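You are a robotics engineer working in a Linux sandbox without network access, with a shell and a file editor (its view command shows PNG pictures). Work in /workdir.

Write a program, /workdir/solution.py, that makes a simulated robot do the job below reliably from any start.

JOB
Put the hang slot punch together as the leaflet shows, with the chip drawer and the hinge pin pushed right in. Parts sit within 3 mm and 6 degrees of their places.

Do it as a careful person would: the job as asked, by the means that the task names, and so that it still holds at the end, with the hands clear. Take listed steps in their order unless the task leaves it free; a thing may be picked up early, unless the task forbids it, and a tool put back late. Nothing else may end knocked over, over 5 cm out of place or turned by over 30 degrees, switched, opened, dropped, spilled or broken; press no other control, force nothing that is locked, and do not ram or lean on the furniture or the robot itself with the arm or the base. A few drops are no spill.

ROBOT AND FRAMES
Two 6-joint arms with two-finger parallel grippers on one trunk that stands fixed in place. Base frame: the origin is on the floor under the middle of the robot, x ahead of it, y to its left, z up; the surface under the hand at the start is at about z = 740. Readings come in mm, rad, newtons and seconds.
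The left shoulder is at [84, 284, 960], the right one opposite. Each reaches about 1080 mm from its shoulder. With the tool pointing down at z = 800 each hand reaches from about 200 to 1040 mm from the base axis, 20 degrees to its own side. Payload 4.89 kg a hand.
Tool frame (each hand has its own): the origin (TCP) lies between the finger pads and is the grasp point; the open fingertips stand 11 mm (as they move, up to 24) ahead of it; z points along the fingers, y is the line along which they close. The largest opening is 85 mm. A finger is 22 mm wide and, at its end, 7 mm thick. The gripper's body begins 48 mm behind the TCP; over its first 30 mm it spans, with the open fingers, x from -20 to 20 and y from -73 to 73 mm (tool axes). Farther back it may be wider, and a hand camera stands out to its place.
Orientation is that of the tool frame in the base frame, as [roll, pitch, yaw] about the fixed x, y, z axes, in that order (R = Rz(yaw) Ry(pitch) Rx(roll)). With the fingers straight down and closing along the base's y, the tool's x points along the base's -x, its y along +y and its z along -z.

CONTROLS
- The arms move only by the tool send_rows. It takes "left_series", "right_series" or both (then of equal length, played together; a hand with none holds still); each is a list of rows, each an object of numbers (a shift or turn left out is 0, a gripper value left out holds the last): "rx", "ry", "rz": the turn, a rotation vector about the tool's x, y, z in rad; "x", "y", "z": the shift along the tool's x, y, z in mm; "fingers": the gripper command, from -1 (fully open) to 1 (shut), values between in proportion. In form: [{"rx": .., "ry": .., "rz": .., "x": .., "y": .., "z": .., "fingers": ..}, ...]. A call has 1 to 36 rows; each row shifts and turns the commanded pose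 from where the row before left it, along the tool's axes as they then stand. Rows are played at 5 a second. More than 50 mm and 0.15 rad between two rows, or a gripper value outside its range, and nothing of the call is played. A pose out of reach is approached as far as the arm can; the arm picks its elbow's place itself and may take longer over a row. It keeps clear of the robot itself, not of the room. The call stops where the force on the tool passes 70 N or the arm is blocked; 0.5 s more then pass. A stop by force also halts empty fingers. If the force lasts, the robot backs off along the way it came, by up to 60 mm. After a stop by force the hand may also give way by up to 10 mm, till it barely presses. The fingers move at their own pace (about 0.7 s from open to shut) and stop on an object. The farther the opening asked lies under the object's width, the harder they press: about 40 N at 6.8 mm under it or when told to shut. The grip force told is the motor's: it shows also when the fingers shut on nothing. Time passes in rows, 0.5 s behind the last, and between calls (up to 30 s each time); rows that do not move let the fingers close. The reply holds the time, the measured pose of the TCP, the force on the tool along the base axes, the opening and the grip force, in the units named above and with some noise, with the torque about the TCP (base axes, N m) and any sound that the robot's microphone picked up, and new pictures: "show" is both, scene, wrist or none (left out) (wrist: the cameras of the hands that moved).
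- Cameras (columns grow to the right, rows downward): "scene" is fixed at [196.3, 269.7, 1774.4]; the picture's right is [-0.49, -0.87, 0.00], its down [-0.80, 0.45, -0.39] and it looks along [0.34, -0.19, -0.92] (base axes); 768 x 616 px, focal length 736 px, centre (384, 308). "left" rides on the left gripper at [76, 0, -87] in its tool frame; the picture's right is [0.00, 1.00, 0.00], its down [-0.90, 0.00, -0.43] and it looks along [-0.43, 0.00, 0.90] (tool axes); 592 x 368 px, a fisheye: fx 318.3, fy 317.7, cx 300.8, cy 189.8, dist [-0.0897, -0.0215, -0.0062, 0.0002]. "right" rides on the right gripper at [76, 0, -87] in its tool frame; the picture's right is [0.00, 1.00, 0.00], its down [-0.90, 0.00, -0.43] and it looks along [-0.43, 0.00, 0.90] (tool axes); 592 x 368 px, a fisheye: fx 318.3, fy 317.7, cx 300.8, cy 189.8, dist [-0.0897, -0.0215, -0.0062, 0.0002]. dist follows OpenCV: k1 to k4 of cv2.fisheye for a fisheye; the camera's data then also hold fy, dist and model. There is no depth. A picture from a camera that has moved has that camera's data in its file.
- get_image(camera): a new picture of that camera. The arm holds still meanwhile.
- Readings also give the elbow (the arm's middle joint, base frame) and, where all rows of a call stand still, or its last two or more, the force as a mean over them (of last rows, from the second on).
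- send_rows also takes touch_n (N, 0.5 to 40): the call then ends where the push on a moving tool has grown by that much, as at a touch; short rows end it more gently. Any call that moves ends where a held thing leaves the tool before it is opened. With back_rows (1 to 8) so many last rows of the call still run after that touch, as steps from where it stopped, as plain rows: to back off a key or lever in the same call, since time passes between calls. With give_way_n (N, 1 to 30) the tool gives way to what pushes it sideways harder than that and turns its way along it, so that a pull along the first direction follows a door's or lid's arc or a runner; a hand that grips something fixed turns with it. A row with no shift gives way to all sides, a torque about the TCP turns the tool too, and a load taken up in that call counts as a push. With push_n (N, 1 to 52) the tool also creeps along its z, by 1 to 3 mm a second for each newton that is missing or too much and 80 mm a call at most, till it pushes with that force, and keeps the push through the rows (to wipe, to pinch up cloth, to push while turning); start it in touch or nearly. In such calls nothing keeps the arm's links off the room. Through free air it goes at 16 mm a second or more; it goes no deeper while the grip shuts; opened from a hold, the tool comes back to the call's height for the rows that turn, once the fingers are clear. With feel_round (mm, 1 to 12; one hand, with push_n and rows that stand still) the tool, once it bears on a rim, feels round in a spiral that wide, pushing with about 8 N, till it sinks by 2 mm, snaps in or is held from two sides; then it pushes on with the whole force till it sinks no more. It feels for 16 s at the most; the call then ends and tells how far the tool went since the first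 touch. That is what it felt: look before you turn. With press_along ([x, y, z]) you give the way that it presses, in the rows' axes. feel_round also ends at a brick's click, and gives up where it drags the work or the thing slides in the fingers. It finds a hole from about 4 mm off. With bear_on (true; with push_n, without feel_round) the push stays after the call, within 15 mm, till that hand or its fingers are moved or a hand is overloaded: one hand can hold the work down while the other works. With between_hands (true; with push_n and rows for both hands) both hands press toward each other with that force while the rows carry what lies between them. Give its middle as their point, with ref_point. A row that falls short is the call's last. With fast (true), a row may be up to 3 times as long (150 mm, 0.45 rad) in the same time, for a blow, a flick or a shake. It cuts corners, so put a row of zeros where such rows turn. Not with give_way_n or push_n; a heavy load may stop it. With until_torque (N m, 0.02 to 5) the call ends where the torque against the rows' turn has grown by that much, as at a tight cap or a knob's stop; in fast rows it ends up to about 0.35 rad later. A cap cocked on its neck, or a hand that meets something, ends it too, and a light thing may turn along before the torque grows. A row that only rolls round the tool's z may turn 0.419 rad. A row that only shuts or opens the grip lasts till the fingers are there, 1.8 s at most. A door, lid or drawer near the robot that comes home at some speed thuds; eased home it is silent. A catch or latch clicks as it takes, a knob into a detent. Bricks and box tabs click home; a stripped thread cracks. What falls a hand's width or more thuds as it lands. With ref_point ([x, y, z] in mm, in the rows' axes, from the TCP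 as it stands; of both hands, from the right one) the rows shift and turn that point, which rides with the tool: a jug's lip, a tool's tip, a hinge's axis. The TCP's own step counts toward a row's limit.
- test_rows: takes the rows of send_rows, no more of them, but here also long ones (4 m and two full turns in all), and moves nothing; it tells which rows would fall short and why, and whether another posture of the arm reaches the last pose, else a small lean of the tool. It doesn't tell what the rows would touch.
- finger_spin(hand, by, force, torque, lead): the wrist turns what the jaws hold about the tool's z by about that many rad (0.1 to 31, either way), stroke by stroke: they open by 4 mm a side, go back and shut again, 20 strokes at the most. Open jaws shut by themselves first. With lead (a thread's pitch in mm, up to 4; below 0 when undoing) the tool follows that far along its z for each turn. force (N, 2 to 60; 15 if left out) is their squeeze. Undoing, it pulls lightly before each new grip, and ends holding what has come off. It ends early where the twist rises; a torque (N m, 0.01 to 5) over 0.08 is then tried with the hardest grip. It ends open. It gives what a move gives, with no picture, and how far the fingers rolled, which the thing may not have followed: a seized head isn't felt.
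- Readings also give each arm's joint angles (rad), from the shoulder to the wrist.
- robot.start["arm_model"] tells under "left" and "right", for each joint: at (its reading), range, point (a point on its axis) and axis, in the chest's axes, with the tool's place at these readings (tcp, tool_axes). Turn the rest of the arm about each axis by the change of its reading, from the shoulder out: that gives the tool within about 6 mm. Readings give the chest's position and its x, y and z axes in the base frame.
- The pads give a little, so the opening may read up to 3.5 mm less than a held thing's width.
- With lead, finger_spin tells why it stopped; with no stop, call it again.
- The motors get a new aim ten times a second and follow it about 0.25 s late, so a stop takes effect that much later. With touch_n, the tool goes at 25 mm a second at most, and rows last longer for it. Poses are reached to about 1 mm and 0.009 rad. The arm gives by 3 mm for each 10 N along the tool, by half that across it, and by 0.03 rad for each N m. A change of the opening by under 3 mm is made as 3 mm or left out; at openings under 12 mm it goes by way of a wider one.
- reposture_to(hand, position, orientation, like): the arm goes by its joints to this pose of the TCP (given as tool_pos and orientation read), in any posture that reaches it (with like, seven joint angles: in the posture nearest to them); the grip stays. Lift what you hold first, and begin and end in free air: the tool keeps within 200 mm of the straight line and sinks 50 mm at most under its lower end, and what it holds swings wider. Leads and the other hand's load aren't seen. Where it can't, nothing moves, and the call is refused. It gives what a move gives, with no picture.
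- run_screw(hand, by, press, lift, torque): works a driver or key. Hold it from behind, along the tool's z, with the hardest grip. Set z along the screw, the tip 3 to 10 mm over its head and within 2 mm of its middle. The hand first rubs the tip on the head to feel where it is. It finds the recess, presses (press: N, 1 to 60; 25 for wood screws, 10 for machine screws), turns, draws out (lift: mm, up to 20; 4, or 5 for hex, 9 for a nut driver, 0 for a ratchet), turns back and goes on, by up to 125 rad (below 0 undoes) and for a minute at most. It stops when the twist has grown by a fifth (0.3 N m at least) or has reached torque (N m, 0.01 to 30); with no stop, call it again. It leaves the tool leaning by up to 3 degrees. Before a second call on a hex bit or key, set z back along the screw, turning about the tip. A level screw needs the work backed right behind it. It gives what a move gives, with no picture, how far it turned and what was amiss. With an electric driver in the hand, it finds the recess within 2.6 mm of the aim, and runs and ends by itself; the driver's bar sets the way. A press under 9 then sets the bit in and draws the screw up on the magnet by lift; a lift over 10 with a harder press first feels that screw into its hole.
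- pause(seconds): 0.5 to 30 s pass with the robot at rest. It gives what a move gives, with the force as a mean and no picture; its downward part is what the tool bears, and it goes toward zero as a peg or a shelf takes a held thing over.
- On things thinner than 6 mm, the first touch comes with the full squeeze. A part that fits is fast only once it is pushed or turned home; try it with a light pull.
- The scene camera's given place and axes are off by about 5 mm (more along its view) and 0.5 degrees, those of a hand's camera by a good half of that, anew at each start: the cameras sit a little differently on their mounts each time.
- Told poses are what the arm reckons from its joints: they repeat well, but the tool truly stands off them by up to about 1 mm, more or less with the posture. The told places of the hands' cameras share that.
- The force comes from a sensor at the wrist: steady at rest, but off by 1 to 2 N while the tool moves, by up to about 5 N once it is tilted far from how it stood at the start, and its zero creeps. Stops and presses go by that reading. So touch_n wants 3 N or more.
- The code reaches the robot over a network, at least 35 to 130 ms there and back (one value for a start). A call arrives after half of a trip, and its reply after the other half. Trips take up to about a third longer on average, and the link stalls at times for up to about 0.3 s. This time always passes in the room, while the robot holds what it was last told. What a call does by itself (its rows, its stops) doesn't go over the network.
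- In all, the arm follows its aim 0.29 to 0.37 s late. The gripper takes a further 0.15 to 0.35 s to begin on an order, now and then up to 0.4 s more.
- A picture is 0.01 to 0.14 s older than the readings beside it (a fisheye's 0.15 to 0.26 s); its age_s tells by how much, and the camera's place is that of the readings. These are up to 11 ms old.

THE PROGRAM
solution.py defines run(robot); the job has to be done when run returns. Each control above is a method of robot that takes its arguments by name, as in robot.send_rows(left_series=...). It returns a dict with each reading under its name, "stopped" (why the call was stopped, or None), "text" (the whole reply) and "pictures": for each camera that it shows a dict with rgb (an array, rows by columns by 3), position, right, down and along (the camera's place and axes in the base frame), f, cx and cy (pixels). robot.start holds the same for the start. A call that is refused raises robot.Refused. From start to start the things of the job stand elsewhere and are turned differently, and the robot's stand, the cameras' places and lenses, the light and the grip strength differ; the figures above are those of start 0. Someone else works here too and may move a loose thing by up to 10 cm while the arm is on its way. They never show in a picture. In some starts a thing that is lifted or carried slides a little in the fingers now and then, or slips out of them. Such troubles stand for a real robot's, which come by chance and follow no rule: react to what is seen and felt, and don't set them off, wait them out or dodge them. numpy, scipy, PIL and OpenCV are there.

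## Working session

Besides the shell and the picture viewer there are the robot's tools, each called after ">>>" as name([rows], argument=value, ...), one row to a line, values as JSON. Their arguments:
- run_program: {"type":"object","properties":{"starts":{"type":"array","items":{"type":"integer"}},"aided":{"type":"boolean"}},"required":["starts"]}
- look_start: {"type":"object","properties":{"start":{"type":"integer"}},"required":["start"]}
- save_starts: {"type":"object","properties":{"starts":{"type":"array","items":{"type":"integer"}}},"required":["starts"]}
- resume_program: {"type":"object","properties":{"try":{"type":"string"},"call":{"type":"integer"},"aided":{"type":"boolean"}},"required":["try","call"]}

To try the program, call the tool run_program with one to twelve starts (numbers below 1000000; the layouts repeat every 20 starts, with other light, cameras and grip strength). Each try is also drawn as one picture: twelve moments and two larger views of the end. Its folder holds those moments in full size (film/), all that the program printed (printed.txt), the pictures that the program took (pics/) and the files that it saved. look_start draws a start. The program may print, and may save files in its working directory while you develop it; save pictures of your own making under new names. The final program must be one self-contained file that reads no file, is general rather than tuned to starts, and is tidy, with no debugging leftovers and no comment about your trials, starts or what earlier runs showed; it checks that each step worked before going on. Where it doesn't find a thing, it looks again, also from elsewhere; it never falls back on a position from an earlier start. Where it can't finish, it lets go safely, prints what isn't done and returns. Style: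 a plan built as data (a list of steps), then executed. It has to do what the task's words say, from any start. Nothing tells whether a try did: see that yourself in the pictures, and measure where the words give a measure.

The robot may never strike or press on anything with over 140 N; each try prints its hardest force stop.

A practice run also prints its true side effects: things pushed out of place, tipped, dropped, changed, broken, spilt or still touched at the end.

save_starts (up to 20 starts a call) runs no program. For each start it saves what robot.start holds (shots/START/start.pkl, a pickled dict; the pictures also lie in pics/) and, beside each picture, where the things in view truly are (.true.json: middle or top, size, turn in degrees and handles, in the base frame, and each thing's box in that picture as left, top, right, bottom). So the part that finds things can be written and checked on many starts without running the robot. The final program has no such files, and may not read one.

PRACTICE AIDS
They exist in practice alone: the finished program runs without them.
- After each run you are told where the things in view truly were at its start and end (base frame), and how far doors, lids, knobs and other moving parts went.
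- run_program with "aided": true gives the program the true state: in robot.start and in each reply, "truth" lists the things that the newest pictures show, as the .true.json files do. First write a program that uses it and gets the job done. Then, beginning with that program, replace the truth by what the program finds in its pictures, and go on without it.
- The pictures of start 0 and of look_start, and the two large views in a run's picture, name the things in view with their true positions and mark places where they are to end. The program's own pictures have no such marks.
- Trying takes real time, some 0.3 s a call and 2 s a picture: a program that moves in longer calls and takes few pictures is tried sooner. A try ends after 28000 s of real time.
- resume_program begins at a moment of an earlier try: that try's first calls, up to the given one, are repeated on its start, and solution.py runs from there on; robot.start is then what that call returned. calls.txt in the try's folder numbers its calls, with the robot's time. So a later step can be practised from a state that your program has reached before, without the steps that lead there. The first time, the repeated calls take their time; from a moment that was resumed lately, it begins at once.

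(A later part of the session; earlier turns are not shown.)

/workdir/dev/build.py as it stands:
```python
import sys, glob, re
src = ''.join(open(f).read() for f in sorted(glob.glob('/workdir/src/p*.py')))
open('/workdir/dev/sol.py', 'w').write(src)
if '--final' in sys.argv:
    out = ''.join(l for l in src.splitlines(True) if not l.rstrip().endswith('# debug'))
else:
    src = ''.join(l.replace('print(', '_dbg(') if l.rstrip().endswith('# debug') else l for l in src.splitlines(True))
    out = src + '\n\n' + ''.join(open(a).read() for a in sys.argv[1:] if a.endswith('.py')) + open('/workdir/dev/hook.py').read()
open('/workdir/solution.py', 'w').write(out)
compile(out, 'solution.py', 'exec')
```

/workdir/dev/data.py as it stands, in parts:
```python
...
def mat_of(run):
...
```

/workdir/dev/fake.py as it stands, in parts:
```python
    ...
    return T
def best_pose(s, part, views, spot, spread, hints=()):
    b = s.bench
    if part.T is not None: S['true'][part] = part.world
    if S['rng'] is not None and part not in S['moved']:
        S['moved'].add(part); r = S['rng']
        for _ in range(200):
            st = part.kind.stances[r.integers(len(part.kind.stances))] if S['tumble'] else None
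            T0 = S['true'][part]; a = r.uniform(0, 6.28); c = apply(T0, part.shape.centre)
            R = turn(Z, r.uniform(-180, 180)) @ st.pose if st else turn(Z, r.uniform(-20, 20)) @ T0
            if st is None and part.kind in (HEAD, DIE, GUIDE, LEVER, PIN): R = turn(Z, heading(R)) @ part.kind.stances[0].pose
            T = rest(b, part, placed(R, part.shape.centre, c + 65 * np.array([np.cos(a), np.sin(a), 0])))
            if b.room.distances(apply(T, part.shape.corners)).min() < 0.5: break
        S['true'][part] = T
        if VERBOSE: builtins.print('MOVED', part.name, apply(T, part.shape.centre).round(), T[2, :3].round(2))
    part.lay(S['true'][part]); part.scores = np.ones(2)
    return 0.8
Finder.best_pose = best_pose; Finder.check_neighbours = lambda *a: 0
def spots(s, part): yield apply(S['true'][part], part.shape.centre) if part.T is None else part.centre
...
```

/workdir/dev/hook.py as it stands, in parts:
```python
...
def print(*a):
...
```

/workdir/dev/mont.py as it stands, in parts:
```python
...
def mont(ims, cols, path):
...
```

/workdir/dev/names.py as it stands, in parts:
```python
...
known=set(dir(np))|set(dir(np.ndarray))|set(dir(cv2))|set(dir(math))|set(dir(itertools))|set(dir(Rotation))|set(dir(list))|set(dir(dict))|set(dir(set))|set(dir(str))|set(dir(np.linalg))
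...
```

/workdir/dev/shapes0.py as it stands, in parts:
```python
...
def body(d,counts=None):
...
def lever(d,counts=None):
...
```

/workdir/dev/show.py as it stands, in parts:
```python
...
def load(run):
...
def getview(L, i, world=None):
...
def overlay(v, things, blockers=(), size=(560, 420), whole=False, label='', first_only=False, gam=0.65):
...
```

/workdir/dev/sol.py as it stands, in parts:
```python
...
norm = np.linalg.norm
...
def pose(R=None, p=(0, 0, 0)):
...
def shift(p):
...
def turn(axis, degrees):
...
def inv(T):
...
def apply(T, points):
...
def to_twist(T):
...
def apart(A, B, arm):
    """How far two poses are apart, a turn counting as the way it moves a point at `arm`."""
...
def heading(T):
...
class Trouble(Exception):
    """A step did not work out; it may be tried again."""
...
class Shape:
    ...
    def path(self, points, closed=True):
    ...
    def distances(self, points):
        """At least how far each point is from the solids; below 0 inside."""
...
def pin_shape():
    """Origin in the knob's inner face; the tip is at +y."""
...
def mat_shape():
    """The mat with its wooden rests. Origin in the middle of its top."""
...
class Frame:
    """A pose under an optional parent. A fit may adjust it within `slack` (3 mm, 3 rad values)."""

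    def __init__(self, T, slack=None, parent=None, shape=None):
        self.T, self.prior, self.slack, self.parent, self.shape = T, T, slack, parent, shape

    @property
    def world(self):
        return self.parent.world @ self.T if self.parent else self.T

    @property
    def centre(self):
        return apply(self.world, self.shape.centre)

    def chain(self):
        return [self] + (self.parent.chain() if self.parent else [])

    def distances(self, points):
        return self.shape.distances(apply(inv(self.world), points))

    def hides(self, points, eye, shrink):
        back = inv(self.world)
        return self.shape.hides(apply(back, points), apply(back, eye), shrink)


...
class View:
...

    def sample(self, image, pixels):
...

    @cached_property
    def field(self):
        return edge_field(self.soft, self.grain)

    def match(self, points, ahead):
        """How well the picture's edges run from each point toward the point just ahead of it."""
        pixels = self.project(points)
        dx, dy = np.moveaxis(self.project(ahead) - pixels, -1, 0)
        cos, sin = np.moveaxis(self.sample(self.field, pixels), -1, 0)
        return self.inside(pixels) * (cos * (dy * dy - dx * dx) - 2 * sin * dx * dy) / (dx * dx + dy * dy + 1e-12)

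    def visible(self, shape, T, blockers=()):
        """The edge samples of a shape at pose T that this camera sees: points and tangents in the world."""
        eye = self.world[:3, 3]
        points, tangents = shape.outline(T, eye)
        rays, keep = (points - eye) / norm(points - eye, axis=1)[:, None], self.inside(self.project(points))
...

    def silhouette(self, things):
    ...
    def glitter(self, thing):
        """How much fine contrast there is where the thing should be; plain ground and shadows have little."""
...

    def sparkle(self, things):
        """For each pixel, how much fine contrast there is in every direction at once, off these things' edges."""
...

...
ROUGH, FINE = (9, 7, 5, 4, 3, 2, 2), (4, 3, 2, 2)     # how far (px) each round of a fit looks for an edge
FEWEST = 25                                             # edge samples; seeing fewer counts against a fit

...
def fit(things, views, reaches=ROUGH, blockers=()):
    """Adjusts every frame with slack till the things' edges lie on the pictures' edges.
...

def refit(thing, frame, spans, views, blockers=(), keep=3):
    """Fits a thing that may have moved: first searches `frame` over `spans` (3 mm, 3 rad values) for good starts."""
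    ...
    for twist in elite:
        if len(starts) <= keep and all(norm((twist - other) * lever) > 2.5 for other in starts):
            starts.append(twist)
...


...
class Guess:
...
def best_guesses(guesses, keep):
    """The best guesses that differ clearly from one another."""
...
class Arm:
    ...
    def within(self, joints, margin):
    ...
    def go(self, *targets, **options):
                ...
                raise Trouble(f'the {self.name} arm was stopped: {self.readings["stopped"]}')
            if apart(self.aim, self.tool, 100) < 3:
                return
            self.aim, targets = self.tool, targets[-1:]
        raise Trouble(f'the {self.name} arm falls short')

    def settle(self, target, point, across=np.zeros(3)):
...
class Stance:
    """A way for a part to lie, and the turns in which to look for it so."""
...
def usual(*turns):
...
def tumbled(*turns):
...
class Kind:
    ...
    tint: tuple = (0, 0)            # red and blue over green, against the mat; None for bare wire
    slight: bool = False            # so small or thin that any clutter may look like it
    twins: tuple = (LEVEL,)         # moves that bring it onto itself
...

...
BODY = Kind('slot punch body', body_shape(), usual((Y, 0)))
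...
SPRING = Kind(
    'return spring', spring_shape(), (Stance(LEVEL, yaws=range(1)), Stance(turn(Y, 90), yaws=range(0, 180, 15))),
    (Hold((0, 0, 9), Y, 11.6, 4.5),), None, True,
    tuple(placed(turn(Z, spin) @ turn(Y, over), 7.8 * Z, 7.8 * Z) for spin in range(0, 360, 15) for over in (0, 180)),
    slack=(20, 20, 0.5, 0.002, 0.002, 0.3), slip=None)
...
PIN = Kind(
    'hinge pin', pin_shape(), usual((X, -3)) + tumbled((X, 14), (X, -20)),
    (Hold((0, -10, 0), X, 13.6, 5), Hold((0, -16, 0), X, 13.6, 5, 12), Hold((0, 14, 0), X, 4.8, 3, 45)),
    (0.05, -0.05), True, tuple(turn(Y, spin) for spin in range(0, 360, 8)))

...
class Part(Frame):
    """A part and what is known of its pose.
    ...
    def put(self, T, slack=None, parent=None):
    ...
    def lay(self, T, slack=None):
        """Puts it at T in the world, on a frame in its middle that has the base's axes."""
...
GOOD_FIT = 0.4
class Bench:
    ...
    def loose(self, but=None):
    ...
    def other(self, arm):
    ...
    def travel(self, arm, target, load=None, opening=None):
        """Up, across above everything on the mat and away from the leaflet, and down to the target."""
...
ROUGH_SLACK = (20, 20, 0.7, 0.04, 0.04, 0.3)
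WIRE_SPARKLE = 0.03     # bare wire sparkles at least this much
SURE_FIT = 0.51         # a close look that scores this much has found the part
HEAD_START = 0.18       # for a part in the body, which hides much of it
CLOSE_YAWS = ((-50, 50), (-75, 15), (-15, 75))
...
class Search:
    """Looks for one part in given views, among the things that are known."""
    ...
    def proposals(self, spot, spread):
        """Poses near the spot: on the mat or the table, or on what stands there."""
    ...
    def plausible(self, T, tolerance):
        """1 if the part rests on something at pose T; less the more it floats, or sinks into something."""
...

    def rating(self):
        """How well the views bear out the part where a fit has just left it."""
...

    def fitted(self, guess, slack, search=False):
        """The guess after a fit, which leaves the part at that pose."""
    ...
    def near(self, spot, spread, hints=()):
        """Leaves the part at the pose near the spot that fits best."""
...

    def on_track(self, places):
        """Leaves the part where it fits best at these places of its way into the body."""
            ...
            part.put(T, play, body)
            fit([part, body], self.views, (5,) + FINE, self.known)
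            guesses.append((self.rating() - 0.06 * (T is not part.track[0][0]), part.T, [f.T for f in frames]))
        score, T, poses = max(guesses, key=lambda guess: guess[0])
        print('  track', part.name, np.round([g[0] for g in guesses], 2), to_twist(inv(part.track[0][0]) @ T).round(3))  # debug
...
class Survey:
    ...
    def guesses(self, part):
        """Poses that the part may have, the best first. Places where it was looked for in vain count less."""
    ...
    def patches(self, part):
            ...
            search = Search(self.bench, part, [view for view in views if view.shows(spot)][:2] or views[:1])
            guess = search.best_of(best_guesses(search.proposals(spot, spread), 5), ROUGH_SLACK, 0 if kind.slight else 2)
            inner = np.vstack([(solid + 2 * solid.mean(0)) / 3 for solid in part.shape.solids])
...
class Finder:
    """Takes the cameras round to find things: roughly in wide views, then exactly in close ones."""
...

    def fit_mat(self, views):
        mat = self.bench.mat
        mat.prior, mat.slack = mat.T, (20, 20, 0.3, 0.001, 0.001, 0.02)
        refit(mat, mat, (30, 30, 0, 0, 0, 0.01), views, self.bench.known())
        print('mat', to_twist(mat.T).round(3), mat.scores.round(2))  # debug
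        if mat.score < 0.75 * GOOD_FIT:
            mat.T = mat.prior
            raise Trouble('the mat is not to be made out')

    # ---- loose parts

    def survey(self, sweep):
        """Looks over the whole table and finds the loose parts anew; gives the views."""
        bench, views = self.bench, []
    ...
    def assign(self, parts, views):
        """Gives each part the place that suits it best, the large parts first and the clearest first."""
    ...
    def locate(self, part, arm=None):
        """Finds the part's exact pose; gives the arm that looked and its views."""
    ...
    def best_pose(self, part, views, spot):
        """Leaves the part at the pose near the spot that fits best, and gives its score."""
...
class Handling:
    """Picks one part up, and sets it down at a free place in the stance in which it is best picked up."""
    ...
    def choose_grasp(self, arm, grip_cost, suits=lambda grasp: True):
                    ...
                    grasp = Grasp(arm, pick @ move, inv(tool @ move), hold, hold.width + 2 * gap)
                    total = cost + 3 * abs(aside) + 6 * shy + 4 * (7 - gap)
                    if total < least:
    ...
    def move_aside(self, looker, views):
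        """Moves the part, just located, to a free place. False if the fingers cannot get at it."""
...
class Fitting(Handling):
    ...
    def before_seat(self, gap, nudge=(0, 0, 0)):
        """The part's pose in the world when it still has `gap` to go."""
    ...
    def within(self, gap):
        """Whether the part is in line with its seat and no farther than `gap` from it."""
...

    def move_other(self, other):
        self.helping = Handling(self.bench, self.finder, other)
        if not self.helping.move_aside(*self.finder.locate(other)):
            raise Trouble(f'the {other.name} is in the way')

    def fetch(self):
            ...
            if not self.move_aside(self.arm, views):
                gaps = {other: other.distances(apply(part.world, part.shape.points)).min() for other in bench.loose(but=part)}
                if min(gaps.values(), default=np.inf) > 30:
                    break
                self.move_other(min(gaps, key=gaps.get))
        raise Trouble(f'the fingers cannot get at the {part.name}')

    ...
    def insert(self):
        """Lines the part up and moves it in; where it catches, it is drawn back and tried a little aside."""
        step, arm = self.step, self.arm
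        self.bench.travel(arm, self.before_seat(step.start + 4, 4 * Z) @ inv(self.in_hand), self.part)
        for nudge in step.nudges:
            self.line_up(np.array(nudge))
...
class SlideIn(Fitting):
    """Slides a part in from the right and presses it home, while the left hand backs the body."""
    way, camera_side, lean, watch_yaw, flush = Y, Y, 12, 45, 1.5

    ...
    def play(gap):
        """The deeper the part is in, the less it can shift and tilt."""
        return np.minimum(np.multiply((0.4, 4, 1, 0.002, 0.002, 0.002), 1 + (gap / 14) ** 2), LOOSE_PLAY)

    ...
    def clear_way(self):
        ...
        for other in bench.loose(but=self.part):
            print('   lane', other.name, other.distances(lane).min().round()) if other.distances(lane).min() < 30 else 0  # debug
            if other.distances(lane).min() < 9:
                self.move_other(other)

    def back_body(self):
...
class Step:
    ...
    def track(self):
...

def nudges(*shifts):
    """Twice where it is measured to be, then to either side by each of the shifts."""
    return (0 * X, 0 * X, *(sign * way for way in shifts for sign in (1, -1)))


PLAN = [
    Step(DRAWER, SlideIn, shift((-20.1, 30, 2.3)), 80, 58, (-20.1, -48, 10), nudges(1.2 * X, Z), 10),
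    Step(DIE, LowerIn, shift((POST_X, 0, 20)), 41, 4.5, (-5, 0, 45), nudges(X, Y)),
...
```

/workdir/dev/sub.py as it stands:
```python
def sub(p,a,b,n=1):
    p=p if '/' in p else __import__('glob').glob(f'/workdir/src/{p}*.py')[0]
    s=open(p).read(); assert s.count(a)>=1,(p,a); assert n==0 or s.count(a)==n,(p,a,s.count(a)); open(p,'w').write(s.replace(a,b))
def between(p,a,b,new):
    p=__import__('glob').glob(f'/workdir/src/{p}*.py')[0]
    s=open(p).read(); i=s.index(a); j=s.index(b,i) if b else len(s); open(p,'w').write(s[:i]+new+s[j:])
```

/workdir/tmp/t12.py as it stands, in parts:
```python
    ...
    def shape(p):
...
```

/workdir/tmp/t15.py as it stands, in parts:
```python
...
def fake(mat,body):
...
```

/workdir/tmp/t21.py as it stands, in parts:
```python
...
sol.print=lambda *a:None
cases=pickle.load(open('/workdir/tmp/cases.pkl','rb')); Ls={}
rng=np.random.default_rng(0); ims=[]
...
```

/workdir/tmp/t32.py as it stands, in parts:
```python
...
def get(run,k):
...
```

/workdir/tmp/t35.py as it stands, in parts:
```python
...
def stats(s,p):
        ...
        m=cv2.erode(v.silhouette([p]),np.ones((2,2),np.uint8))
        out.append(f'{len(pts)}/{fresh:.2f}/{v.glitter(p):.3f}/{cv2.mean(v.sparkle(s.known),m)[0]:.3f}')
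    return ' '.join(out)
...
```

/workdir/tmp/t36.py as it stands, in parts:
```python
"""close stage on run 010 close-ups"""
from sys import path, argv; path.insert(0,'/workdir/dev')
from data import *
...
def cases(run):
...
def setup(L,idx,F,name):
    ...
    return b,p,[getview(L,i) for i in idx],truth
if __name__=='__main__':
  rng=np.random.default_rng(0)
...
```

View /workdir/tmp/m.png

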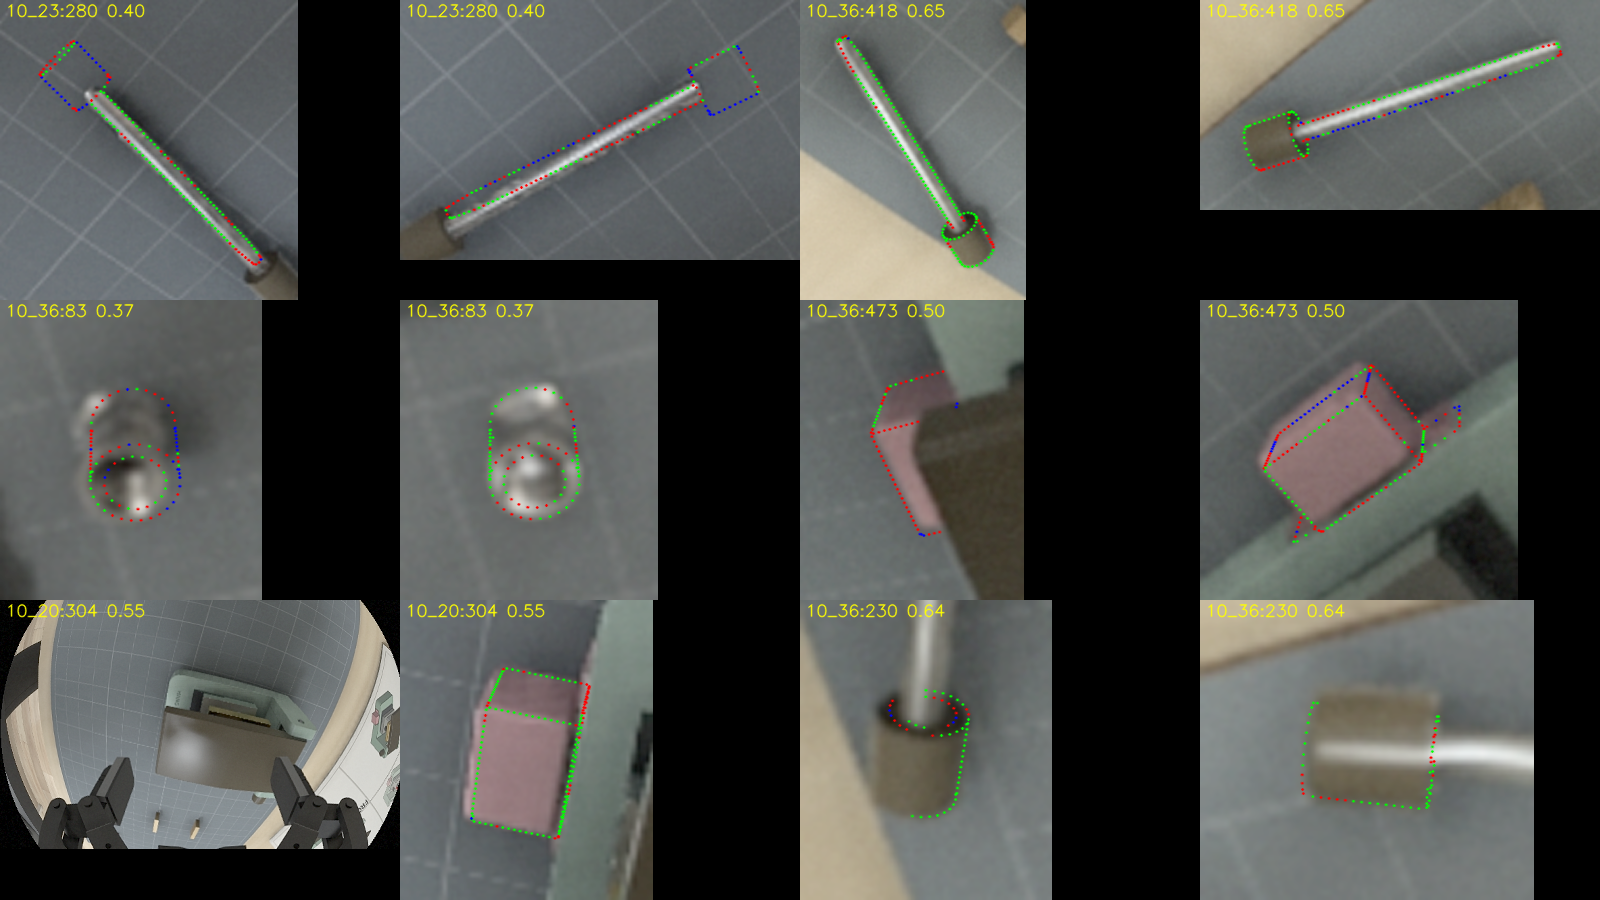

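```bash
cd /workdir && export OMP_NUM_THREADS=1 OPENBLAS_NUM_THREADS=1 && python3 - <<'E'
import sys; sys.path.insert(0,'/workdir/dev')
from sub import *
between('p3','''    @cached_property
    def detail(self):''','''    def sparkle(self, things):''','')
sub('p3',"all(norm((twist - other) * lever) > 2.5 for other in starts)","all(norm((twist - other) * lever) > min(2.5, lever[3] / 12) for other in starts)")
sub('p3',"def refit(thing, frame, spans, views, blockers=(), keep=3):","def refit(thing, frame, spans, views, blockers=(), keep=3):")
between('p7','    def rating(self):','    def fitted(self','''    @cached_property
    def sparkles(self):
        return [view.sparkle(self.known) for view in self.views]

    def rating(self):
        """How well all the views bear out the part where a fit has just left it."""
        part = self.part
        score = (part.score + part.scores.min()) / 2
        if part.kind.sparkle:
            least = min(cv2.mean(sparkle, cv2.erode(view.silhouette([part]), np.ones((2, 2), np.uint8)))[0]
                        for view, sparkle in zip(self.views, self.sparkles))
            score *= min(1, least / part.kind.sparkle)
        return score

''')
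sub('p7','''            fit([part, body], self.views, (5,) + FINE, self.known)
            guesses.append((self.rating() - 0.06 * (T is not part.track[0][0]), part.T, [f.T for f in frames]))
''','''            score = fit([part, body], self.views, (5,) + FINE, self.known)
            guesses.append((score - 0.06 * (T is not part.track[0][0]), part.T, [frame.T for frame in frames]))
''')
sub('p5',"    slight: bool = False            # so small or thin that any clutter may look like it","    sparkle: float = 0.0            # the least that it sparkles in a close view, if it is bare metal")
sub('p5',"None, True,\n","None, 0.024,\n")
sub('p5',"(0.05, -0.05), True,","(0.05, -0.05), 0.01,")
sub('p5','''    @cached_property
    def grips(self):''','''    @property
    def slight(self):
        """Whether it is so small or thin that any clutter may look like it."""
        return self.sparkle > 0

    @cached_property
    def grips(self):''')
sub('p5',"'hinge pin', pin_shape(), usual((X, -3)) + tumbled((X, 14), (X, -20)),","'hinge pin', pin_shape(), (Stance(turn(X, -3), yaws=range(0, 360, 4)),) + tumbled((X, 14), (X, -20)),")
sub('p8',"(0.4, 4, 1, 0.002, 0.002, 0.002)","(0.4, 4, 0.4, 0.002, 0.002, 0.002)")
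sub('p9','''def nudges(*shifts):
    """Twice where it is measured to be, then to either side by each of the shifts."""
    return (0 * X, 0 * X, *(sign * way for way in shifts for sign in (1, -1)))
''','''def nudges(*shifts, lift=0.0):
    """Twice where it is measured to be, then to either side by each of the shifts."""
    return tuple(lift * Z + way for way in (0, 0, *(sign * way for way in shifts for sign in (1, -1))))
''')
sub('p9',"shift((-20.1, 30, 2.3)), 80, 58, (-20.1, -48, 10), nudges(1.2 * X, Z), 10)","shift((-20.1, 30, 1.5)), 80, 58, (-20.1, -48, 10), nudges(1.2 * X, Z, lift=0.8), 10)")
sub('/workdir/tmp/t35.py',"/{v.glitter(p):.3f}","")
E
python3 dev/build.py; cd tmp; (python3 t36.py 10_20 10_23 10_27 > a.txt &  python3 t36.py 10_36 > b.txt; wait); cat a.txt b.txt | sort -k4,4 -k3,3 -s | awk '($3=="TRUE" && $8<0.6) || ($3=="false" && $8>0.25) || ($3=="TRUE" && $8<$6-0.03)'; (python3 t35.py 10_20 10_23 > a.txt &  python3 t35.py 10_27 10_36 > b.txt; wait); cat a.txt b.txt | sort -k3,3 -k2,2 -s | awk '{k=$2" "$3; v[k]=v[k]" "$4} END{for(k in v) print k, v[k]}' | sort; grep -h -E "there +(drawer|pin)" a.txt b.txt | cut -c1-80
```

```text
10_20 310 TRUE  drawer old 0.8 new 0.7 d 1.5 False  3.1
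10_27 229 TRUE  head old 0.56 new 0.56 d 2.0 False  1.0
10_36 364 TRUE  head old 0.56 new 0.56 d 1.8 False  1.0
10_27 274 TRUE  lever old 0.45 new 0.48 d 1.7 False  1.0
10_27 278 TRUE  lever old 0.51 new 0.51 d 0.5 False  0.9
10_23 104 TRUE  plate old 0.73 new 0.46 d 3.1 False  0.9
10_36 162 TRUE  plate old 0.61 new 0.57 d 2.0 False  1.1
10_23 198 TRUE  spring old 0.59 new 0.58 d 0.5 False 92/1.00/0.039 93/0.99/0.031 0.8
10_27 178 TRUE  spring old 0.44 new 0.11 d 1.2 False 14/0.14/0.005 92/1.00/0.041 0.4
10_36 316 TRUE  spring old 0.52 new 0.52 d 1.2 False 93/1.00/0.030 92/1.00/0.026 0.8
10_23 280 false pin old 0.71 new 0.46 d 13.4 False 156/1.00/0.013 154/1.00/0.014 1.1
10_27 153 false spring old 0.45 new 0.33 d 92.9 False 73/0.78/0.006 73/0.56/0.003 1.1
10_27 169 false spring old 0.13 new 0.33 d 95.4 False 90/0.66/0.006 90/0.57/0.003 1.5
10_36 234 false spring old 0.51 new 0.33 d 254.5 False 84/0.56/0.003 86/0.00/0.000 1.1
10_36 238 false spring old 0.21 new 0.33 d 255.2 False 85/0.76/0.006 85/0.35/0.002 1.6
10_36 252 false spring old 0.38 new 0.33 d 255.1 False 85/0.80/0.005 86/0.59/0.003 1.4
10_36 257 false spring old 0.25 new 0.3 d 255.9 False 84/0.68/0.003 85/0.41/0.003 1.2
10_36 262 false spring old 0.13 new 0.36 d 254.1 False 74/0.80/0.004 80/0.61/0.003 0.9
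10_36 267 false spring old 0.11 new 0.3 d 257.4 False 93/0.67/0.003 93/0.45/0.002 1.3
ABSENT block  0.17 0.18 0.18 0.16
ABSENT head  0.28 0.25 0.27 0.22
ABSENT lever  0.21 0.28 0.24 0.23
ABSENT pin  0.22 0.32 0.25 0.41
ABSENT plate  0.2 0.19 0.17 0.17
ABSENT spring  0.16 0.16 0.15 0.16 0.16 0.17 0.18 0.14 0.2 0.11 0.16 0.2
there block  0.77 0.79 0.71 0.72
there drawer  0.74 0.6 0.76 0.68 0.62 0.68 0.68 0.51
there head  0.74 0.75 0.76 0.74
there lever  0.79 0.79 0.81 0.77
there pin  0.74 0.77 0.76 0.7
there plate  0.8 0.77 0.79 0.8
there spring  0.58 0.52 0.55 0.54 0.48 0.55 0.46 0.52
10_20 there  drawer 0.74 [0.13 0.2 ] [0.592 0.182 0.   ] True 
10_20 there  pin    0.74 [0.07 0.25] [0.077 0.546 0.   ] True 56/0.75/0.005 40/0
10_20 there  drawer 0.6 [0.13 0.11] [0.79  0.378 0.001] True 
10_23 there  drawer 0.76 [0.14 0.14] [0.547 0.061 0.   ] True 
10_23 there  pin    0.77 [0.12 0.25] [0.298 0.426 0.   ] True 57/0.74/0.005 30/0
10_27 there  drawer 0.68 [0.13 0.17] [0.639 0.416 0.001] True 
10_27 there  pin    0.76 [0.15 0.22] [0.235 0.408 0.   ] True 56/0.75/0.010 40/0
10_27 there  drawer 0.62 [0.14 0.13] [0.779 0.353 0.001] True 
10_27 there  drawer 0.68 [0.1 0.2] [0.904 0.569 0.001] True 
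10_36 there  drawer 0.68 [0.11 0.17] [0.701 0.539 0.001] True 
10_36 there  pin    0.7 [0.08 0.29] [-0.471  0.467  0.   ] True 42/0.79/0.005 37
10_36 there  drawer 0.51 [0.12 0.09] [0.462 0.47  0.001] True 
```

```bash
cd /workdir/tmp && export OMP_NUM_THREADS=1 OPENBLAS_NUM_THREADS=1 && cat > t38.py <<'E'
from t36 import *
rng=np.random.default_rng(0)
for L,idx,F,name,c,old,call in cases('10_23'):
    if call!=280: continue
    for k in range(6):
        b,p,views,truth=setup(L,idx,F,name); s=Search(b,p,views); spot=c+np.r_[rng.uniform(-5,5,2),0]
        G=best_guesses(s.proposals(spot,22),5)
        print([(round(float(g.score),2),round(heading(g.T)),(apply(g.T,p.shape.centre)-c).round()[:2].tolist(),round(float(s.fitted(g,np.inf).score),2)) for g in G], round(s.near(spot,22).score,2))
E
python3 t38.py
```

```text
[(0.47, 80, [1.0, 3.0], 0.46), (0.42, -96, [-13.0, 1.0], 0.4), (0.39, -88, [-0.0, -1.0], 0.31), (0.32, 96, [9.0, 6.0], 0.25), (0.3, -112, [-12.0, 3.0], 0.19)] 0.71
[(0.47, 80, [0.0, 3.0], 0.31), (0.42, -96, [-16.0, 2.0], 0.41), (0.39, -88, [-1.0, 0.0], 0.32), (0.33, 96, [7.0, 5.0], 0.23), (0.29, -76, [0.0, -5.0], 0.15)] 0.45
[(0.48, 80, [2.0, 4.0], 0.32), (0.43, -96, [-13.0, 1.0], 0.38), (0.4, -88, [-0.0, -1.0], 0.31), (0.32, 96, [8.0, 6.0], 0.24), (0.31, -112, [-5.0, -1.0], 0.24)] 0.71
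[(0.5, 80, [1.0, 4.0], 0.39), (0.44, -96, [-12.0, -1.0], 0.4), (0.38, -84, [-1.0, -1.0], 0.27), (0.31, -112, [-14.0, 4.0], 0.18), (0.3, 100, [9.0, 6.0], 0.2)] 0.71
[(0.48, 80, [0.0, 4.0], 0.33), (0.42, -96, [-14.0, 1.0], 0.42), (0.4, -88, [-1.0, -1.0], 0.3), (0.32, 96, [10.0, 6.0], 0.23), (0.29, -112, [-6.0, -1.0], 0.22)] 0.7
[(0.47, 80, [2.0, 3.0], 0.35), (0.42, -96, [-15.0, 2.0], 0.45), (0.4, -88, [-0.0, -0.0], 0.34), (0.34, 96, [6.0, 5.0], 0.22), (0.3, -112, [-11.0, 3.0], 0.2)] 0.71
```

```bash
cd /workdir && export OMP_NUM_THREADS=1 OPENBLAS_NUM_THREADS=1 && python3 - <<'E'
import sys; sys.path.insert(0,'/workdir/dev')
from sub import *
sub('p3',"FEWEST = 25 ","FEWEST = 40 ")
between('p7','    def fitted(self','    def on_track','''    def fitted(self, guess, slack, scatter=0):
        """The guess after a fit, which leaves the part at that pose. With `scatter`, poses round it are tried too."""
        part, slack = self.part, np.minimum(self.part.kind.slack, slack)
        for view in self.views:
            view.shake.T = view.shake.prior
        part.lay(guess.T, slack)
        if scatter:
            spans = np.minimum(slack, scatter * np.array([*[0.3 * part.shape.radius] * 2, 9, 0.15, 0.15, 0.1]))
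            refit(part, part.parent, spans, self.views, self.known)
        else:
            fit([part], self.views, (7, 5) + FINE if part.shape.radius > 20 else FINE, self.known)
        return Guess(self.rating() * self.plausible(part.world, 2) - 0.03 * guess.unusual, part.world, guess.unusual)

    def best_of(self, guesses, slack, rounds):
        """Fits the guesses, searches round the best few in rounds (how many, how widely), and keeps the very best."""
        guesses = [self.fitted(guess, slack) for guess in guesses]
        for keep, scatter in rounds:
            guesses += [self.fitted(guess, slack, scatter)
                        for guess in best_guesses(guesses, keep) if guess.score > 0.5 * GOOD_FIT]
        return self.fitted(best_guesses(guesses, 1)[0], slack)

    def near(self, spot, spread, hints=()):
        """Leaves the part at the pose near the spot that fits best."""
        count = len(self.part.stances)
        guesses = best_guesses(self.proposals(spot, spread), 4 + count) + [Guess(0, T) for T in hints]
        return self.best_of(guesses, np.inf, ((2 + count // 3, 1), (3, 0.35)))

''')
sub('p7',"guess = search.best_of(best_guesses(search.proposals(spot, spread), 5), ROUGH_SLACK, 0 if kind.slight else 2)",
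"guesses = best_guesses(search.proposals(spot, spread), 5)\n            guess = search.best_of(guesses, ROUGH_SLACK, () if kind.slight else ((2, 1),))")
E
python3 dev/build.py; cd tmp; cat > t39.py <<'E'
"""true close cases, several offsets"""
from t36 import *
from t17 import true_pose
rng=np.random.default_rng(1)
def all_cases():
    for run in ('10_20','10_23','10_27','10_36'):
        for L,idx,F,name,c,old,call in cases(run):
            if run=='10_23' and call>330: break
            truth=[t for i in idx for t in L['views'][i]['truth'] if t['name']==name and norm(c-t['centre'])<5]
            if truth and norm((c-[T for n,T in F['blockers'] if 'body' in n][0][:3,3])[:2])>40:
                yield f'{run}:{call}',(lambda L=L,idx=idx,F=F,name=name: setup(L,idx,F,name)[:3]),truth[-1]
    Ls={}
    for run,idx,name,t,m in pickle.load(open('/workdir/tmp/cases.pkl','rb')):
        L=Ls.get(run) or Ls.setdefault(run,load(run))
        def make(L=L,idx=idx,m=m,run=run,name=name):
            views=[getview(L,i) for i in idx]
            for v in views: v.mount.T=m
            mm=mat_of(run if run!='7' else '7_13'); body=Part(BODY); body.put(shift(mm+(42,0,0))); b=fake(Frame(shift(mm),shape=mat_shape()),body)
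            return b,[q for q in b.parts if q.name==name][0],views
        yield f'{run}:{idx[0]}',make,t
if __name__=='__main__':
  for k,(tag,make,t) in enumerate(all_cases()):
    if k%2!=int(argv[1]): continue
    out=[]; t0=time.time()
    for r in range(3):
        b,p,views=make()
        if r==2: p.stances=p.kind.stances
        sc=Finder(b).best_pose(p,views,np.array(t['centre'])+np.r_[rng.uniform(-7,7,2),0]); out.append((round(float(sc),2),round(float(norm(p.centre-t['centre'])),1)))
    S=[o[0] for o in out]
    print('BAD' if max(S)-min(S)>0.05 or min(S)<0.55 else 'ok',tag,p.name.split()[-1],out,round(time.time()-t0,1),flush=True)
E
(python3 t39.py 0 > a.txt &  python3 t39.py 1 > b.txt; wait); cat a.txt b.txt | grep -c ok;  cat a.txt b.txt | grep BAD; cat a.txt b.txt | awk '{s+=$NF} END{print s/NR/3}'
```

```text
65
BAD 10_27:178 spring [(0.08, 1.4), (0.1, 1.1), (0.09, 1.5)] 0.6
BAD 10_36:316 spring [(0.52, 0.7), (0.52, 1.0), (0.52, 1.2)] 2.2
BAD 8_0:21 drawer [(0.24, 15.4), (0.31, 1.3), (0.31, 1.3)] 3.0
BAD 10_27:278 lever [(0.51, 0.5), (0.51, 0.5), (0.51, 0.5)] 3.8
1.08502
```

```bash
cd /workdir/tmp && export OMP_NUM_THREADS=1 OPENBLAS_NUM_THREADS=1 && cat > t40.py <<'E'
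from t39 import *
ims=[]
for tag,make,t in all_cases():
    if tag not in argv[1:]: continue
    b,p,views=make(); s=Search(b,p,views); g=s.near(np.array(t['centre']),22); T=g.T
    print(tag,g.score,p.scores,s.plausible(T,2),t['centre'],b.mat.T[:3,3],[(getattr(x,'name','-'),round(float(x.distances(apply(T,p.shape.points)).min()),1),(p.shape.cores-x.distances(apply(T,p.shape.middles))).round(1)) for x in s.fixed])
    ims+=[overlay(v,[p],[],size=(500,380),label=tag) for v in views]
mont(ims,2,'/workdir/tmp/m.png')
E
python3 t40.py 8_0:21 10_27:278
```

```text
10_27:278 0.512916869792077 [0.70151275 0.45005158] 1.0 [482.0, -124.0, 753.0] [530.92631489  33.28935242 745.50501112] [('-', 0.0, array([-10.9,  -1.2], dtype=float32)), ('slot punch body', 79.1, array([-135.5, -161.7], dtype=float32)), ('-', 8.5, array([-45.5, -59.9], dtype=float32)), ('chip drawer', 56.3, array([-119.8, -146. ], dtype=float32)), ('die plate', 77.7, array([-144.9, -170.9], dtype=float32)), ('guide block', 78.0, array([-144.9, -171.2], dtype=float32)), ('return spring', 115.9, array([-180.7, -210.9], dtype=float32)), ('return spring', 145.2, array([-209.6, -240.3], dtype=float32)), ('punch head', 77.9, array([-145. , -171.1], dtype=float32))]
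8_0:21 0.24390300932275666 [0.13346346 0.56353788] 1.0 [466.0, -117.0, 754.0] [532.  84. 746.] [('-', -0.5, array([ 0.4, -0. ], dtype=float32)), ('slot punch body', 137.2, array([-164.8, -204.1], dtype=float32)), ('-', 11.2, array([-56. , -12.8], dtype=float32))]
```

View /workdir/tmp/m.png

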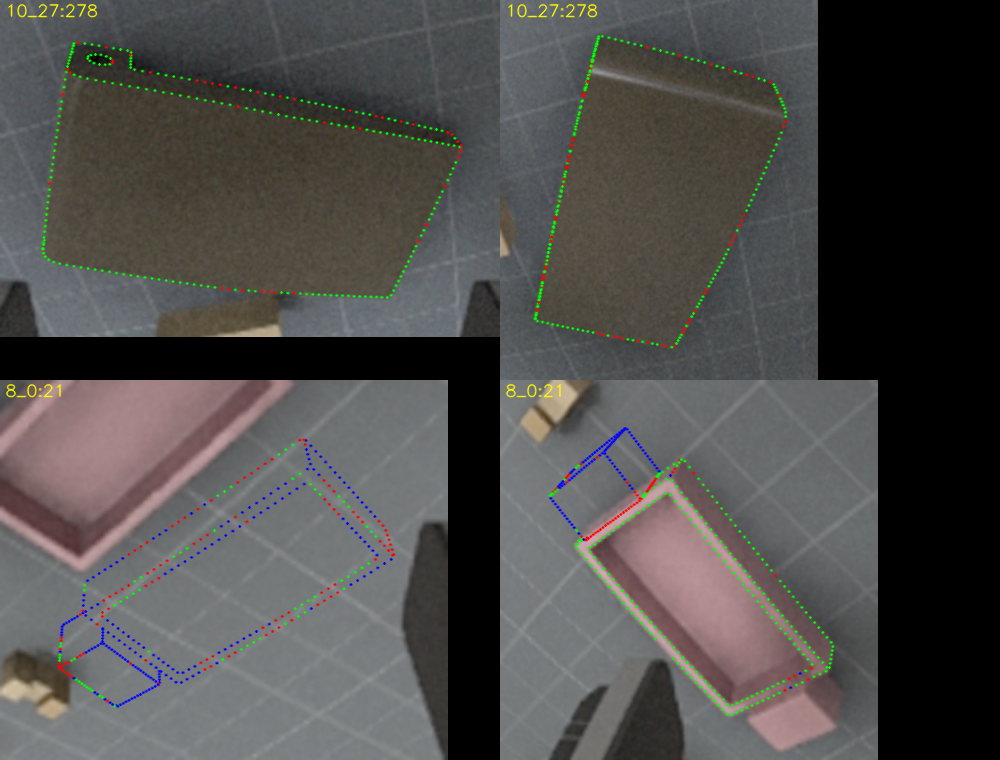

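```bash
cd /workdir && export OMP_NUM_THREADS=1 OPENBLAS_NUM_THREADS=1 && python3 - <<'E'
import sys; sys.path.insert(0,'/workdir/dev')
from sub import *
sub('p7',"SURE_FIT = 0.51 ","SURE_FIT = 0.5  ")
sub('p7',"HEAD_START = 0.18","HEAD_START = 0.17")
E
python3 dev/build.py; cd tmp; cat > t41.py <<'E'
from t32 import *
for i,(run,k) in enumerate(D):
    if i%2!=int(argv[1]): continue
    b,f,views,T=get(run,k); t0=time.time()
    parts=b.parts
    if k==323: parts=[p for p in b.parts if p.kind is SPRING]
    f.assign(parts,views)
    print(run,k,round(time.time()-t0),[(p.name.split()[-1],None if p.T is None else float(round(min([norm(p.centre-t['centre']) for t in T if t['name']==p.name],default=-1),1))) for p in b.parts],flush=True)
E
(python3 t41.py 0 > a.txt &  python3 t41.py 1 > b.txt; wait); cat a.txt b.txt | tr -d "'"
```

```text
8_0 None 18 [(drawer, 1.6), (plate, 0.7), (block, 0.6), (spring, 2.5), (spring, 2.0), (head, 1.6), (lever, 1.1), (pin, 3.1)]
8_10 None 21 [(drawer, 1.7), (plate, 1.2), (block, 2.3), (spring, 0.7), (spring, 2.3), (head, 2.2), (lever, 1.8), (pin, 1.5)]
9_0 None 22 [(drawer, 1.5), (plate, 1.1), (block, 0.6), (spring, 2.2), (spring, 2.9), (head, 1.2), (lever, 1.1), (pin, 3.3)]
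9_2 None 24 [(drawer, 1.2), (plate, 1.1), (block, 1.8), (spring, 1.5), (spring, 4.2), (head, 1.4), (lever, 0.2), (pin, 2.0)]
10_20 26 18 [(drawer, 2.4), (plate, 7.6), (block, 1.1), (spring, 1.6), (spring, 1.8), (head, 1.8), (lever, 0.3), (pin, 4.4)]
10_27 19 19 [(drawer, 1.3), (plate, 0.9), (block, 7.5), (spring, 1.9), (spring, 2.2), (head, 2.3), (lever, 2.4), (pin, 1.2)]
10_36 323 0 [(drawer, 1.2), (plate, 1.5), (block, 6.3), (spring, 4.8), (spring, 5.0), (head, 2.8), (lever, 1.6), (pin, 1.3)]
8_6 None 20 [(drawer, 1.2), (plate, 1.3), (block, 0.4), (spring, 2.3), (spring, 1.1), (head, 1.0), (lever, 1.5), (pin, 1.3)]
8_11 None 20 [(drawer, 1.5), (plate, 8.1), (block, 0.9), (spring, 4.4), (spring, 10.5), (head, 1.5), (lever, 0.8), (pin, 1.5)]
9_1 None 21 [(drawer, 1.4), (plate, 8.3), (block, 1.2), (spring, 4.5), (spring, 1.8), (head, 0.8), (lever, 1.5), (pin, 1.2)]
9_11 None 25 [(drawer, 1.4), (plate, 1.0), (block, 1.0), (spring, 2.8), (spring, 11.5), (head, 1.5), (lever, 1.2), (pin, 2.4)]
10_23 26 22 [(drawer, 1.7), (plate, 0.7), (block, 1.4), (spring, 2.7), (spring, 7.1), (head, 1.1), (lever, 2.0), (pin, 1.8)]
10_36 19 18 [(drawer, 0.6), (plate, 1.5), (block, 0.8), (spring, 2.7), (spring, 2.5), (head, 0.9), (lever, 0.8), (pin, 2.6)]
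```

```bash
cd /workdir && export OMP_NUM_THREADS=1 OPENBLAS_NUM_THREADS=1 && python3 - <<'E'
import sys; sys.path.insert(0,'/workdir/dev')
from sub import *
between('p7','    def fit_mat(self','    # ---- loose parts','''    def fit_mat(self, views):
        """Fits the mat where it is thought to be, or else round the body, which stands on it."""
        bench, mat = self.bench, self.bench.mat
        was, mat.slack = mat.T, (20, 20, 0.3, 0.001, 0.001, 0.02)
        for mat.prior, span in ((was, 30), (shift(bench.body.T[:3, 3]), 60)):
            refit(mat, mat, (span, span, 0, 0, 0, 0.01), views, bench.known())
            print('mat', to_twist(mat.T).round(3), mat.scores.round(2), round(mat.score, 2))  # debug
            if mat.score > 0.75 * GOOD_FIT:
                return
        mat.T = was
        raise Trouble('the mat is not to be made out')

''')
sub('p4','''            if apart(self.aim, self.tool, 100) < 3:
                return
''','''            if apart(self.aim, self.tool, 100) < 3:
                return
            if norm(self.force) > 9:
                raise Trouble(f'the {self.name} hand has met something')
''')
sub('p8',"total = cost + 3 * abs(aside) + 6 * shy + 4 * (7 - gap)","total = cost + 3 * abs(aside) + 6 * shy + 60 * (shy > max(0, hold.depth - 0.5)) + 4 * (7 - gap)")
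sub('p8','''        self.bench.travel(arm, self.before_seat(step.start + 4, 4 * Z) @ inv(self.in_hand), self.part)
''','''        if not self.within(step.start):
            self.bench.travel(arm, self.before_seat(step.start + 4, 4 * Z) @ inv(self.in_hand), self.part)
''')
sub('p8','''    def move_other(self, other):
        self.helping = Handling(self.bench, self.finder, other)
        if not self.helping.move_aside(*self.finder.locate(other)):
            raise Trouble(f'the {other.name} is in the way')
''','''    def move_other(self, other, points, room):
        """Moves another part aside, if a close look shows it within `room` of these points."""
        self.helping, sighting = Handling(self.bench, self.finder, other), self.finder.locate(other)
        if other.distances(points).min() < room and not self.helping.move_aside(*sighting):
            raise Trouble(f'the {other.name} is in the way')
''')
sub('p8','''                gaps = {other: other.distances(apply(part.world, part.shape.points)).min() for other in bench.loose(but=part)}
                if min(gaps.values(), default=np.inf) > 30:
                    break
                self.move_other(min(gaps, key=gaps.get))
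''','''                points = apply(part.world, part.shape.points)
                gaps = {other: other.distances(points).min() for other in bench.loose(but=part)}
                if min(gaps.values(), default=np.inf) > 30:
                    break
                self.move_other(min(gaps, key=gaps.get), points, 30)
''')
sub('p8','''            if other.distances(lane).min() < 9:
                self.move_other(other)
''','''            if other.T is not None and other.distances(lane).min() < 14:
                self.move_other(other, lane, 8)
''')
sub('p8',"            print('   lane', other.name, other.distances(lane).min().round()) if other.distances(lane).min() < 30 else 0  # debug","            print('   lane', other.name, other.distances(lane).min().round()) if other.T is not None and other.distances(lane).min() < 30 else 0  # debug")
sub('p8',"camera_side, lean, watch_yaw, flush = Y, Y, 12, 45, 1.5","camera_side, lean, watch_yaw, flush = Y, Y, 12, 45, 1.8")
sub('/workdir/dev/fake.py',"def best_pose(s, part, views, spot, spread, hints=()):","def best_pose(s, part, views, spot):")
sub('/workdir/dev/fake.py',"Finder.best_pose = best_pose;","""def on_track(s, places):
    s.part.put(places[0][0], None, s.bench.body); s.part.scores = np.ones(2); return Guess(0.8, s.part.world)
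Search.on_track = on_track
Finder.best_pose = best_pose;""")
E
python3 dev/build.py; python3 dev/names.py; (python3 dev/fake.py 0 0 1 2 3 4 5 6 7 8 9 > tmp/a.txt 2>&1 & python3 dev/fake.py 0 10 11 12 13 14 15 16 17 18 19 > tmp/b.txt 2>&1; wait); cat tmp/a.txt tmp/b.txt | tr '\n' ' ' | sed 's/START/\nSTART/g' | cut -c1-260
```

```text
undefined set()
attrs never set {'normal', 'stride_tricks', 'equations', 'send_rows', 'sliding_window_view', 'Refused', 'uniform', 'get_image', 'default_rng'}
unused set() attrs unread set()
long lines [906, 1473, 1654, 1801, 1835, 1933]

START 0        grasp cost 70.9   calls 185 pics 81 time 514 cpu 12 grasp 1.2 
START 1        grasp cost inf     no grasp chip drawer right grip_cost [-163. -243.    8.] [0. 0. 1.] -119     set down chip drawer [ 392. -206.  746.] 3.0   calls 194 pics 82 time 541 cpu 10 grasp 1.3 
START 2   calls 185 pics 81 time 502 cpu 8 grasp 0.1 
START 3   calls 186 pics 83 time 513 cpu 10 grasp 0.9 
START 4   calls 183 pics 79 time 497 cpu 8 grasp 0.6 
START 5     set down slot punch lever [ 662. -206.  746.] 1.0   calls 196 pics 82 time 531 cpu 9 grasp 0.3 
START 6   calls 183 pics 79 time 502 cpu 7 grasp 0.3 
START 7   calls 182 pics 79 time 503 cpu 7 grasp 0.1 
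START 8   calls 183 pics 79 time 502 cpu 8 grasp 0.3 
START 9   calls 180 pics 79 time 492 cpu 7 grasp 0.2 
START 10   calls 182 pics 79 time 493 cpu 9 grasp 0.4 
START 11        grasp cost 99.0   calls 181 pics 79 time 498 cpu 9 grasp 1.4        ('spring', 'left', 'guide block') (-3.5, 114) 
START 12   calls 180 pics 79 time 484 cpu 9 grasp 0.9 
START 13   calls 182 pics 79 time 502 cpu 13 grasp 1.4 
START 14     set down return spring [392. 234. 746.] 0.0   calls 194 pics 82 time 522 cpu 9 grasp 0.1 
START 15   calls 183 pics 79 time 498 cpu 7 grasp 0.4 
START 16     set down slot punch lever [ 612. -326.  746.] 1.0   calls 193 pics 82 time 517 cpu 8 grasp 0.1 
START 17   calls 183 pics 79 time 493 cpu 9 grasp 1.3 
START 18   calls 182 pics 79 time 491 cpu 7 grasp 0.1 
START 19   calls 182 pics 79 time 495 cpu 7 grasp 0.1 
```

```bash
cd /workdir && export OMP_NUM_THREADS=1 OPENBLAS_NUM_THREADS=1 && python3 dev/fake.py 0 11 -v -c 2>&1 | awk '/call 10[0-9] |call 11[0-7] /{p=1} /call 118/{p=0} p' | cut -c1-170
```

```text
      call 100 right 22 [ 430. -366. 1046.] [ 0. -0.  0.] 0 85 None
      call 101 left 15 [527. 403. 820.] [-0.07 -0.06  0.  ] -50 85 None
      call 102 left 20 [527. 391. 820.] [ 0.07 -0.06  0.  ] 50 85 None
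found return spring [532. 397. 745.] [-1.  0.  0.] 90 [1. 1.] 0.8
   grasp cost 99.0
      call 103 left 32 [532. 349. 789.] [0.94 0.   0.  ] -90 26 None
pick left [532.  383.1 764.1] [ 0.94 -0.    0.  ] -90 (0, 0, 9) 25.6 moved [ 0. -0.  0.] [0.8 0.8 0.8]
      call 104 left 9 [532. 378. 768.] [0.94 0.   0.  ] -90 26 8
      call 105 left 5 [532. 383. 764.] [0.94 0.   0.  ] -90 26 8
      call 106 left 2 [532. 383. 764.] [0.94 0.   0.  ] -90 26 None
      call 107 left 1 [532. 383. 764.] [0.94 0.   0.  ] -90 11 None
grip 10.6 0.0 [0. 0. 0.] [ 0.  0. -0. -0.  0.  0.]
      call 108 left 29 [558.   1. 859.] [-0.   -0.63  0.  ] 0 11 None
      call 109 left 6 [558.   1. 837.] [-0.   -0.63  0.  ] 0 11 10
      call 110 right 21 [ 547. -112.  921.] [ 0.47 -0.13  0.  ] 75 85 None
  measure [0.8 0.8 0.8] slip [0. 0. 0. 0. 0. 0.] body [0.8 0.8] [574. -16. 746.   0.   0.   0.]
      call 111 left 2 [558.   1. 829.] [-0.   -0.63  0.  ] 0 11 None
  off [-0. -0. -8.  0.  0. -0.] left [ 0.  0.  0. -0. -0.  0.]
      call 112 left 10 [558.   1. 821.] [-0.   -0.63  0.  ] 0 11 4.5
  gap 19.0 force [0. 0. 0.] [0. 0. 0.] free
      call 113 left 11 [558.   1. 800.] [-0.   -0.63  0.  ] 0 11 7
  gap -2.0 force [0. 0. 0.] [0. 0. 0.] free
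      call 114 left 1 [558.   1. 800.] [-0.   -0.63  0.  ] 0 22 None
      call 115 left 5 [533.   1. 834.] [-0.   -0.63  0.  ] 0 22 None
      call 116 right 7 [ 587. -116.  921.] [0.49 0.04 0.  ] 95 85 None
  inspect return spring 0.8 [1. 1.] [0. 0. 0.] [0.8 0.8] [574. -16. 746.   0.   0.   0.]
== punch head
      call 117 right 22 [ 430. -366. 1046.] [ 0. -0.  0.] 0 85 None
```

```bash
cd /workdir && python3 dev/build.py
```

```text
(no output)
```

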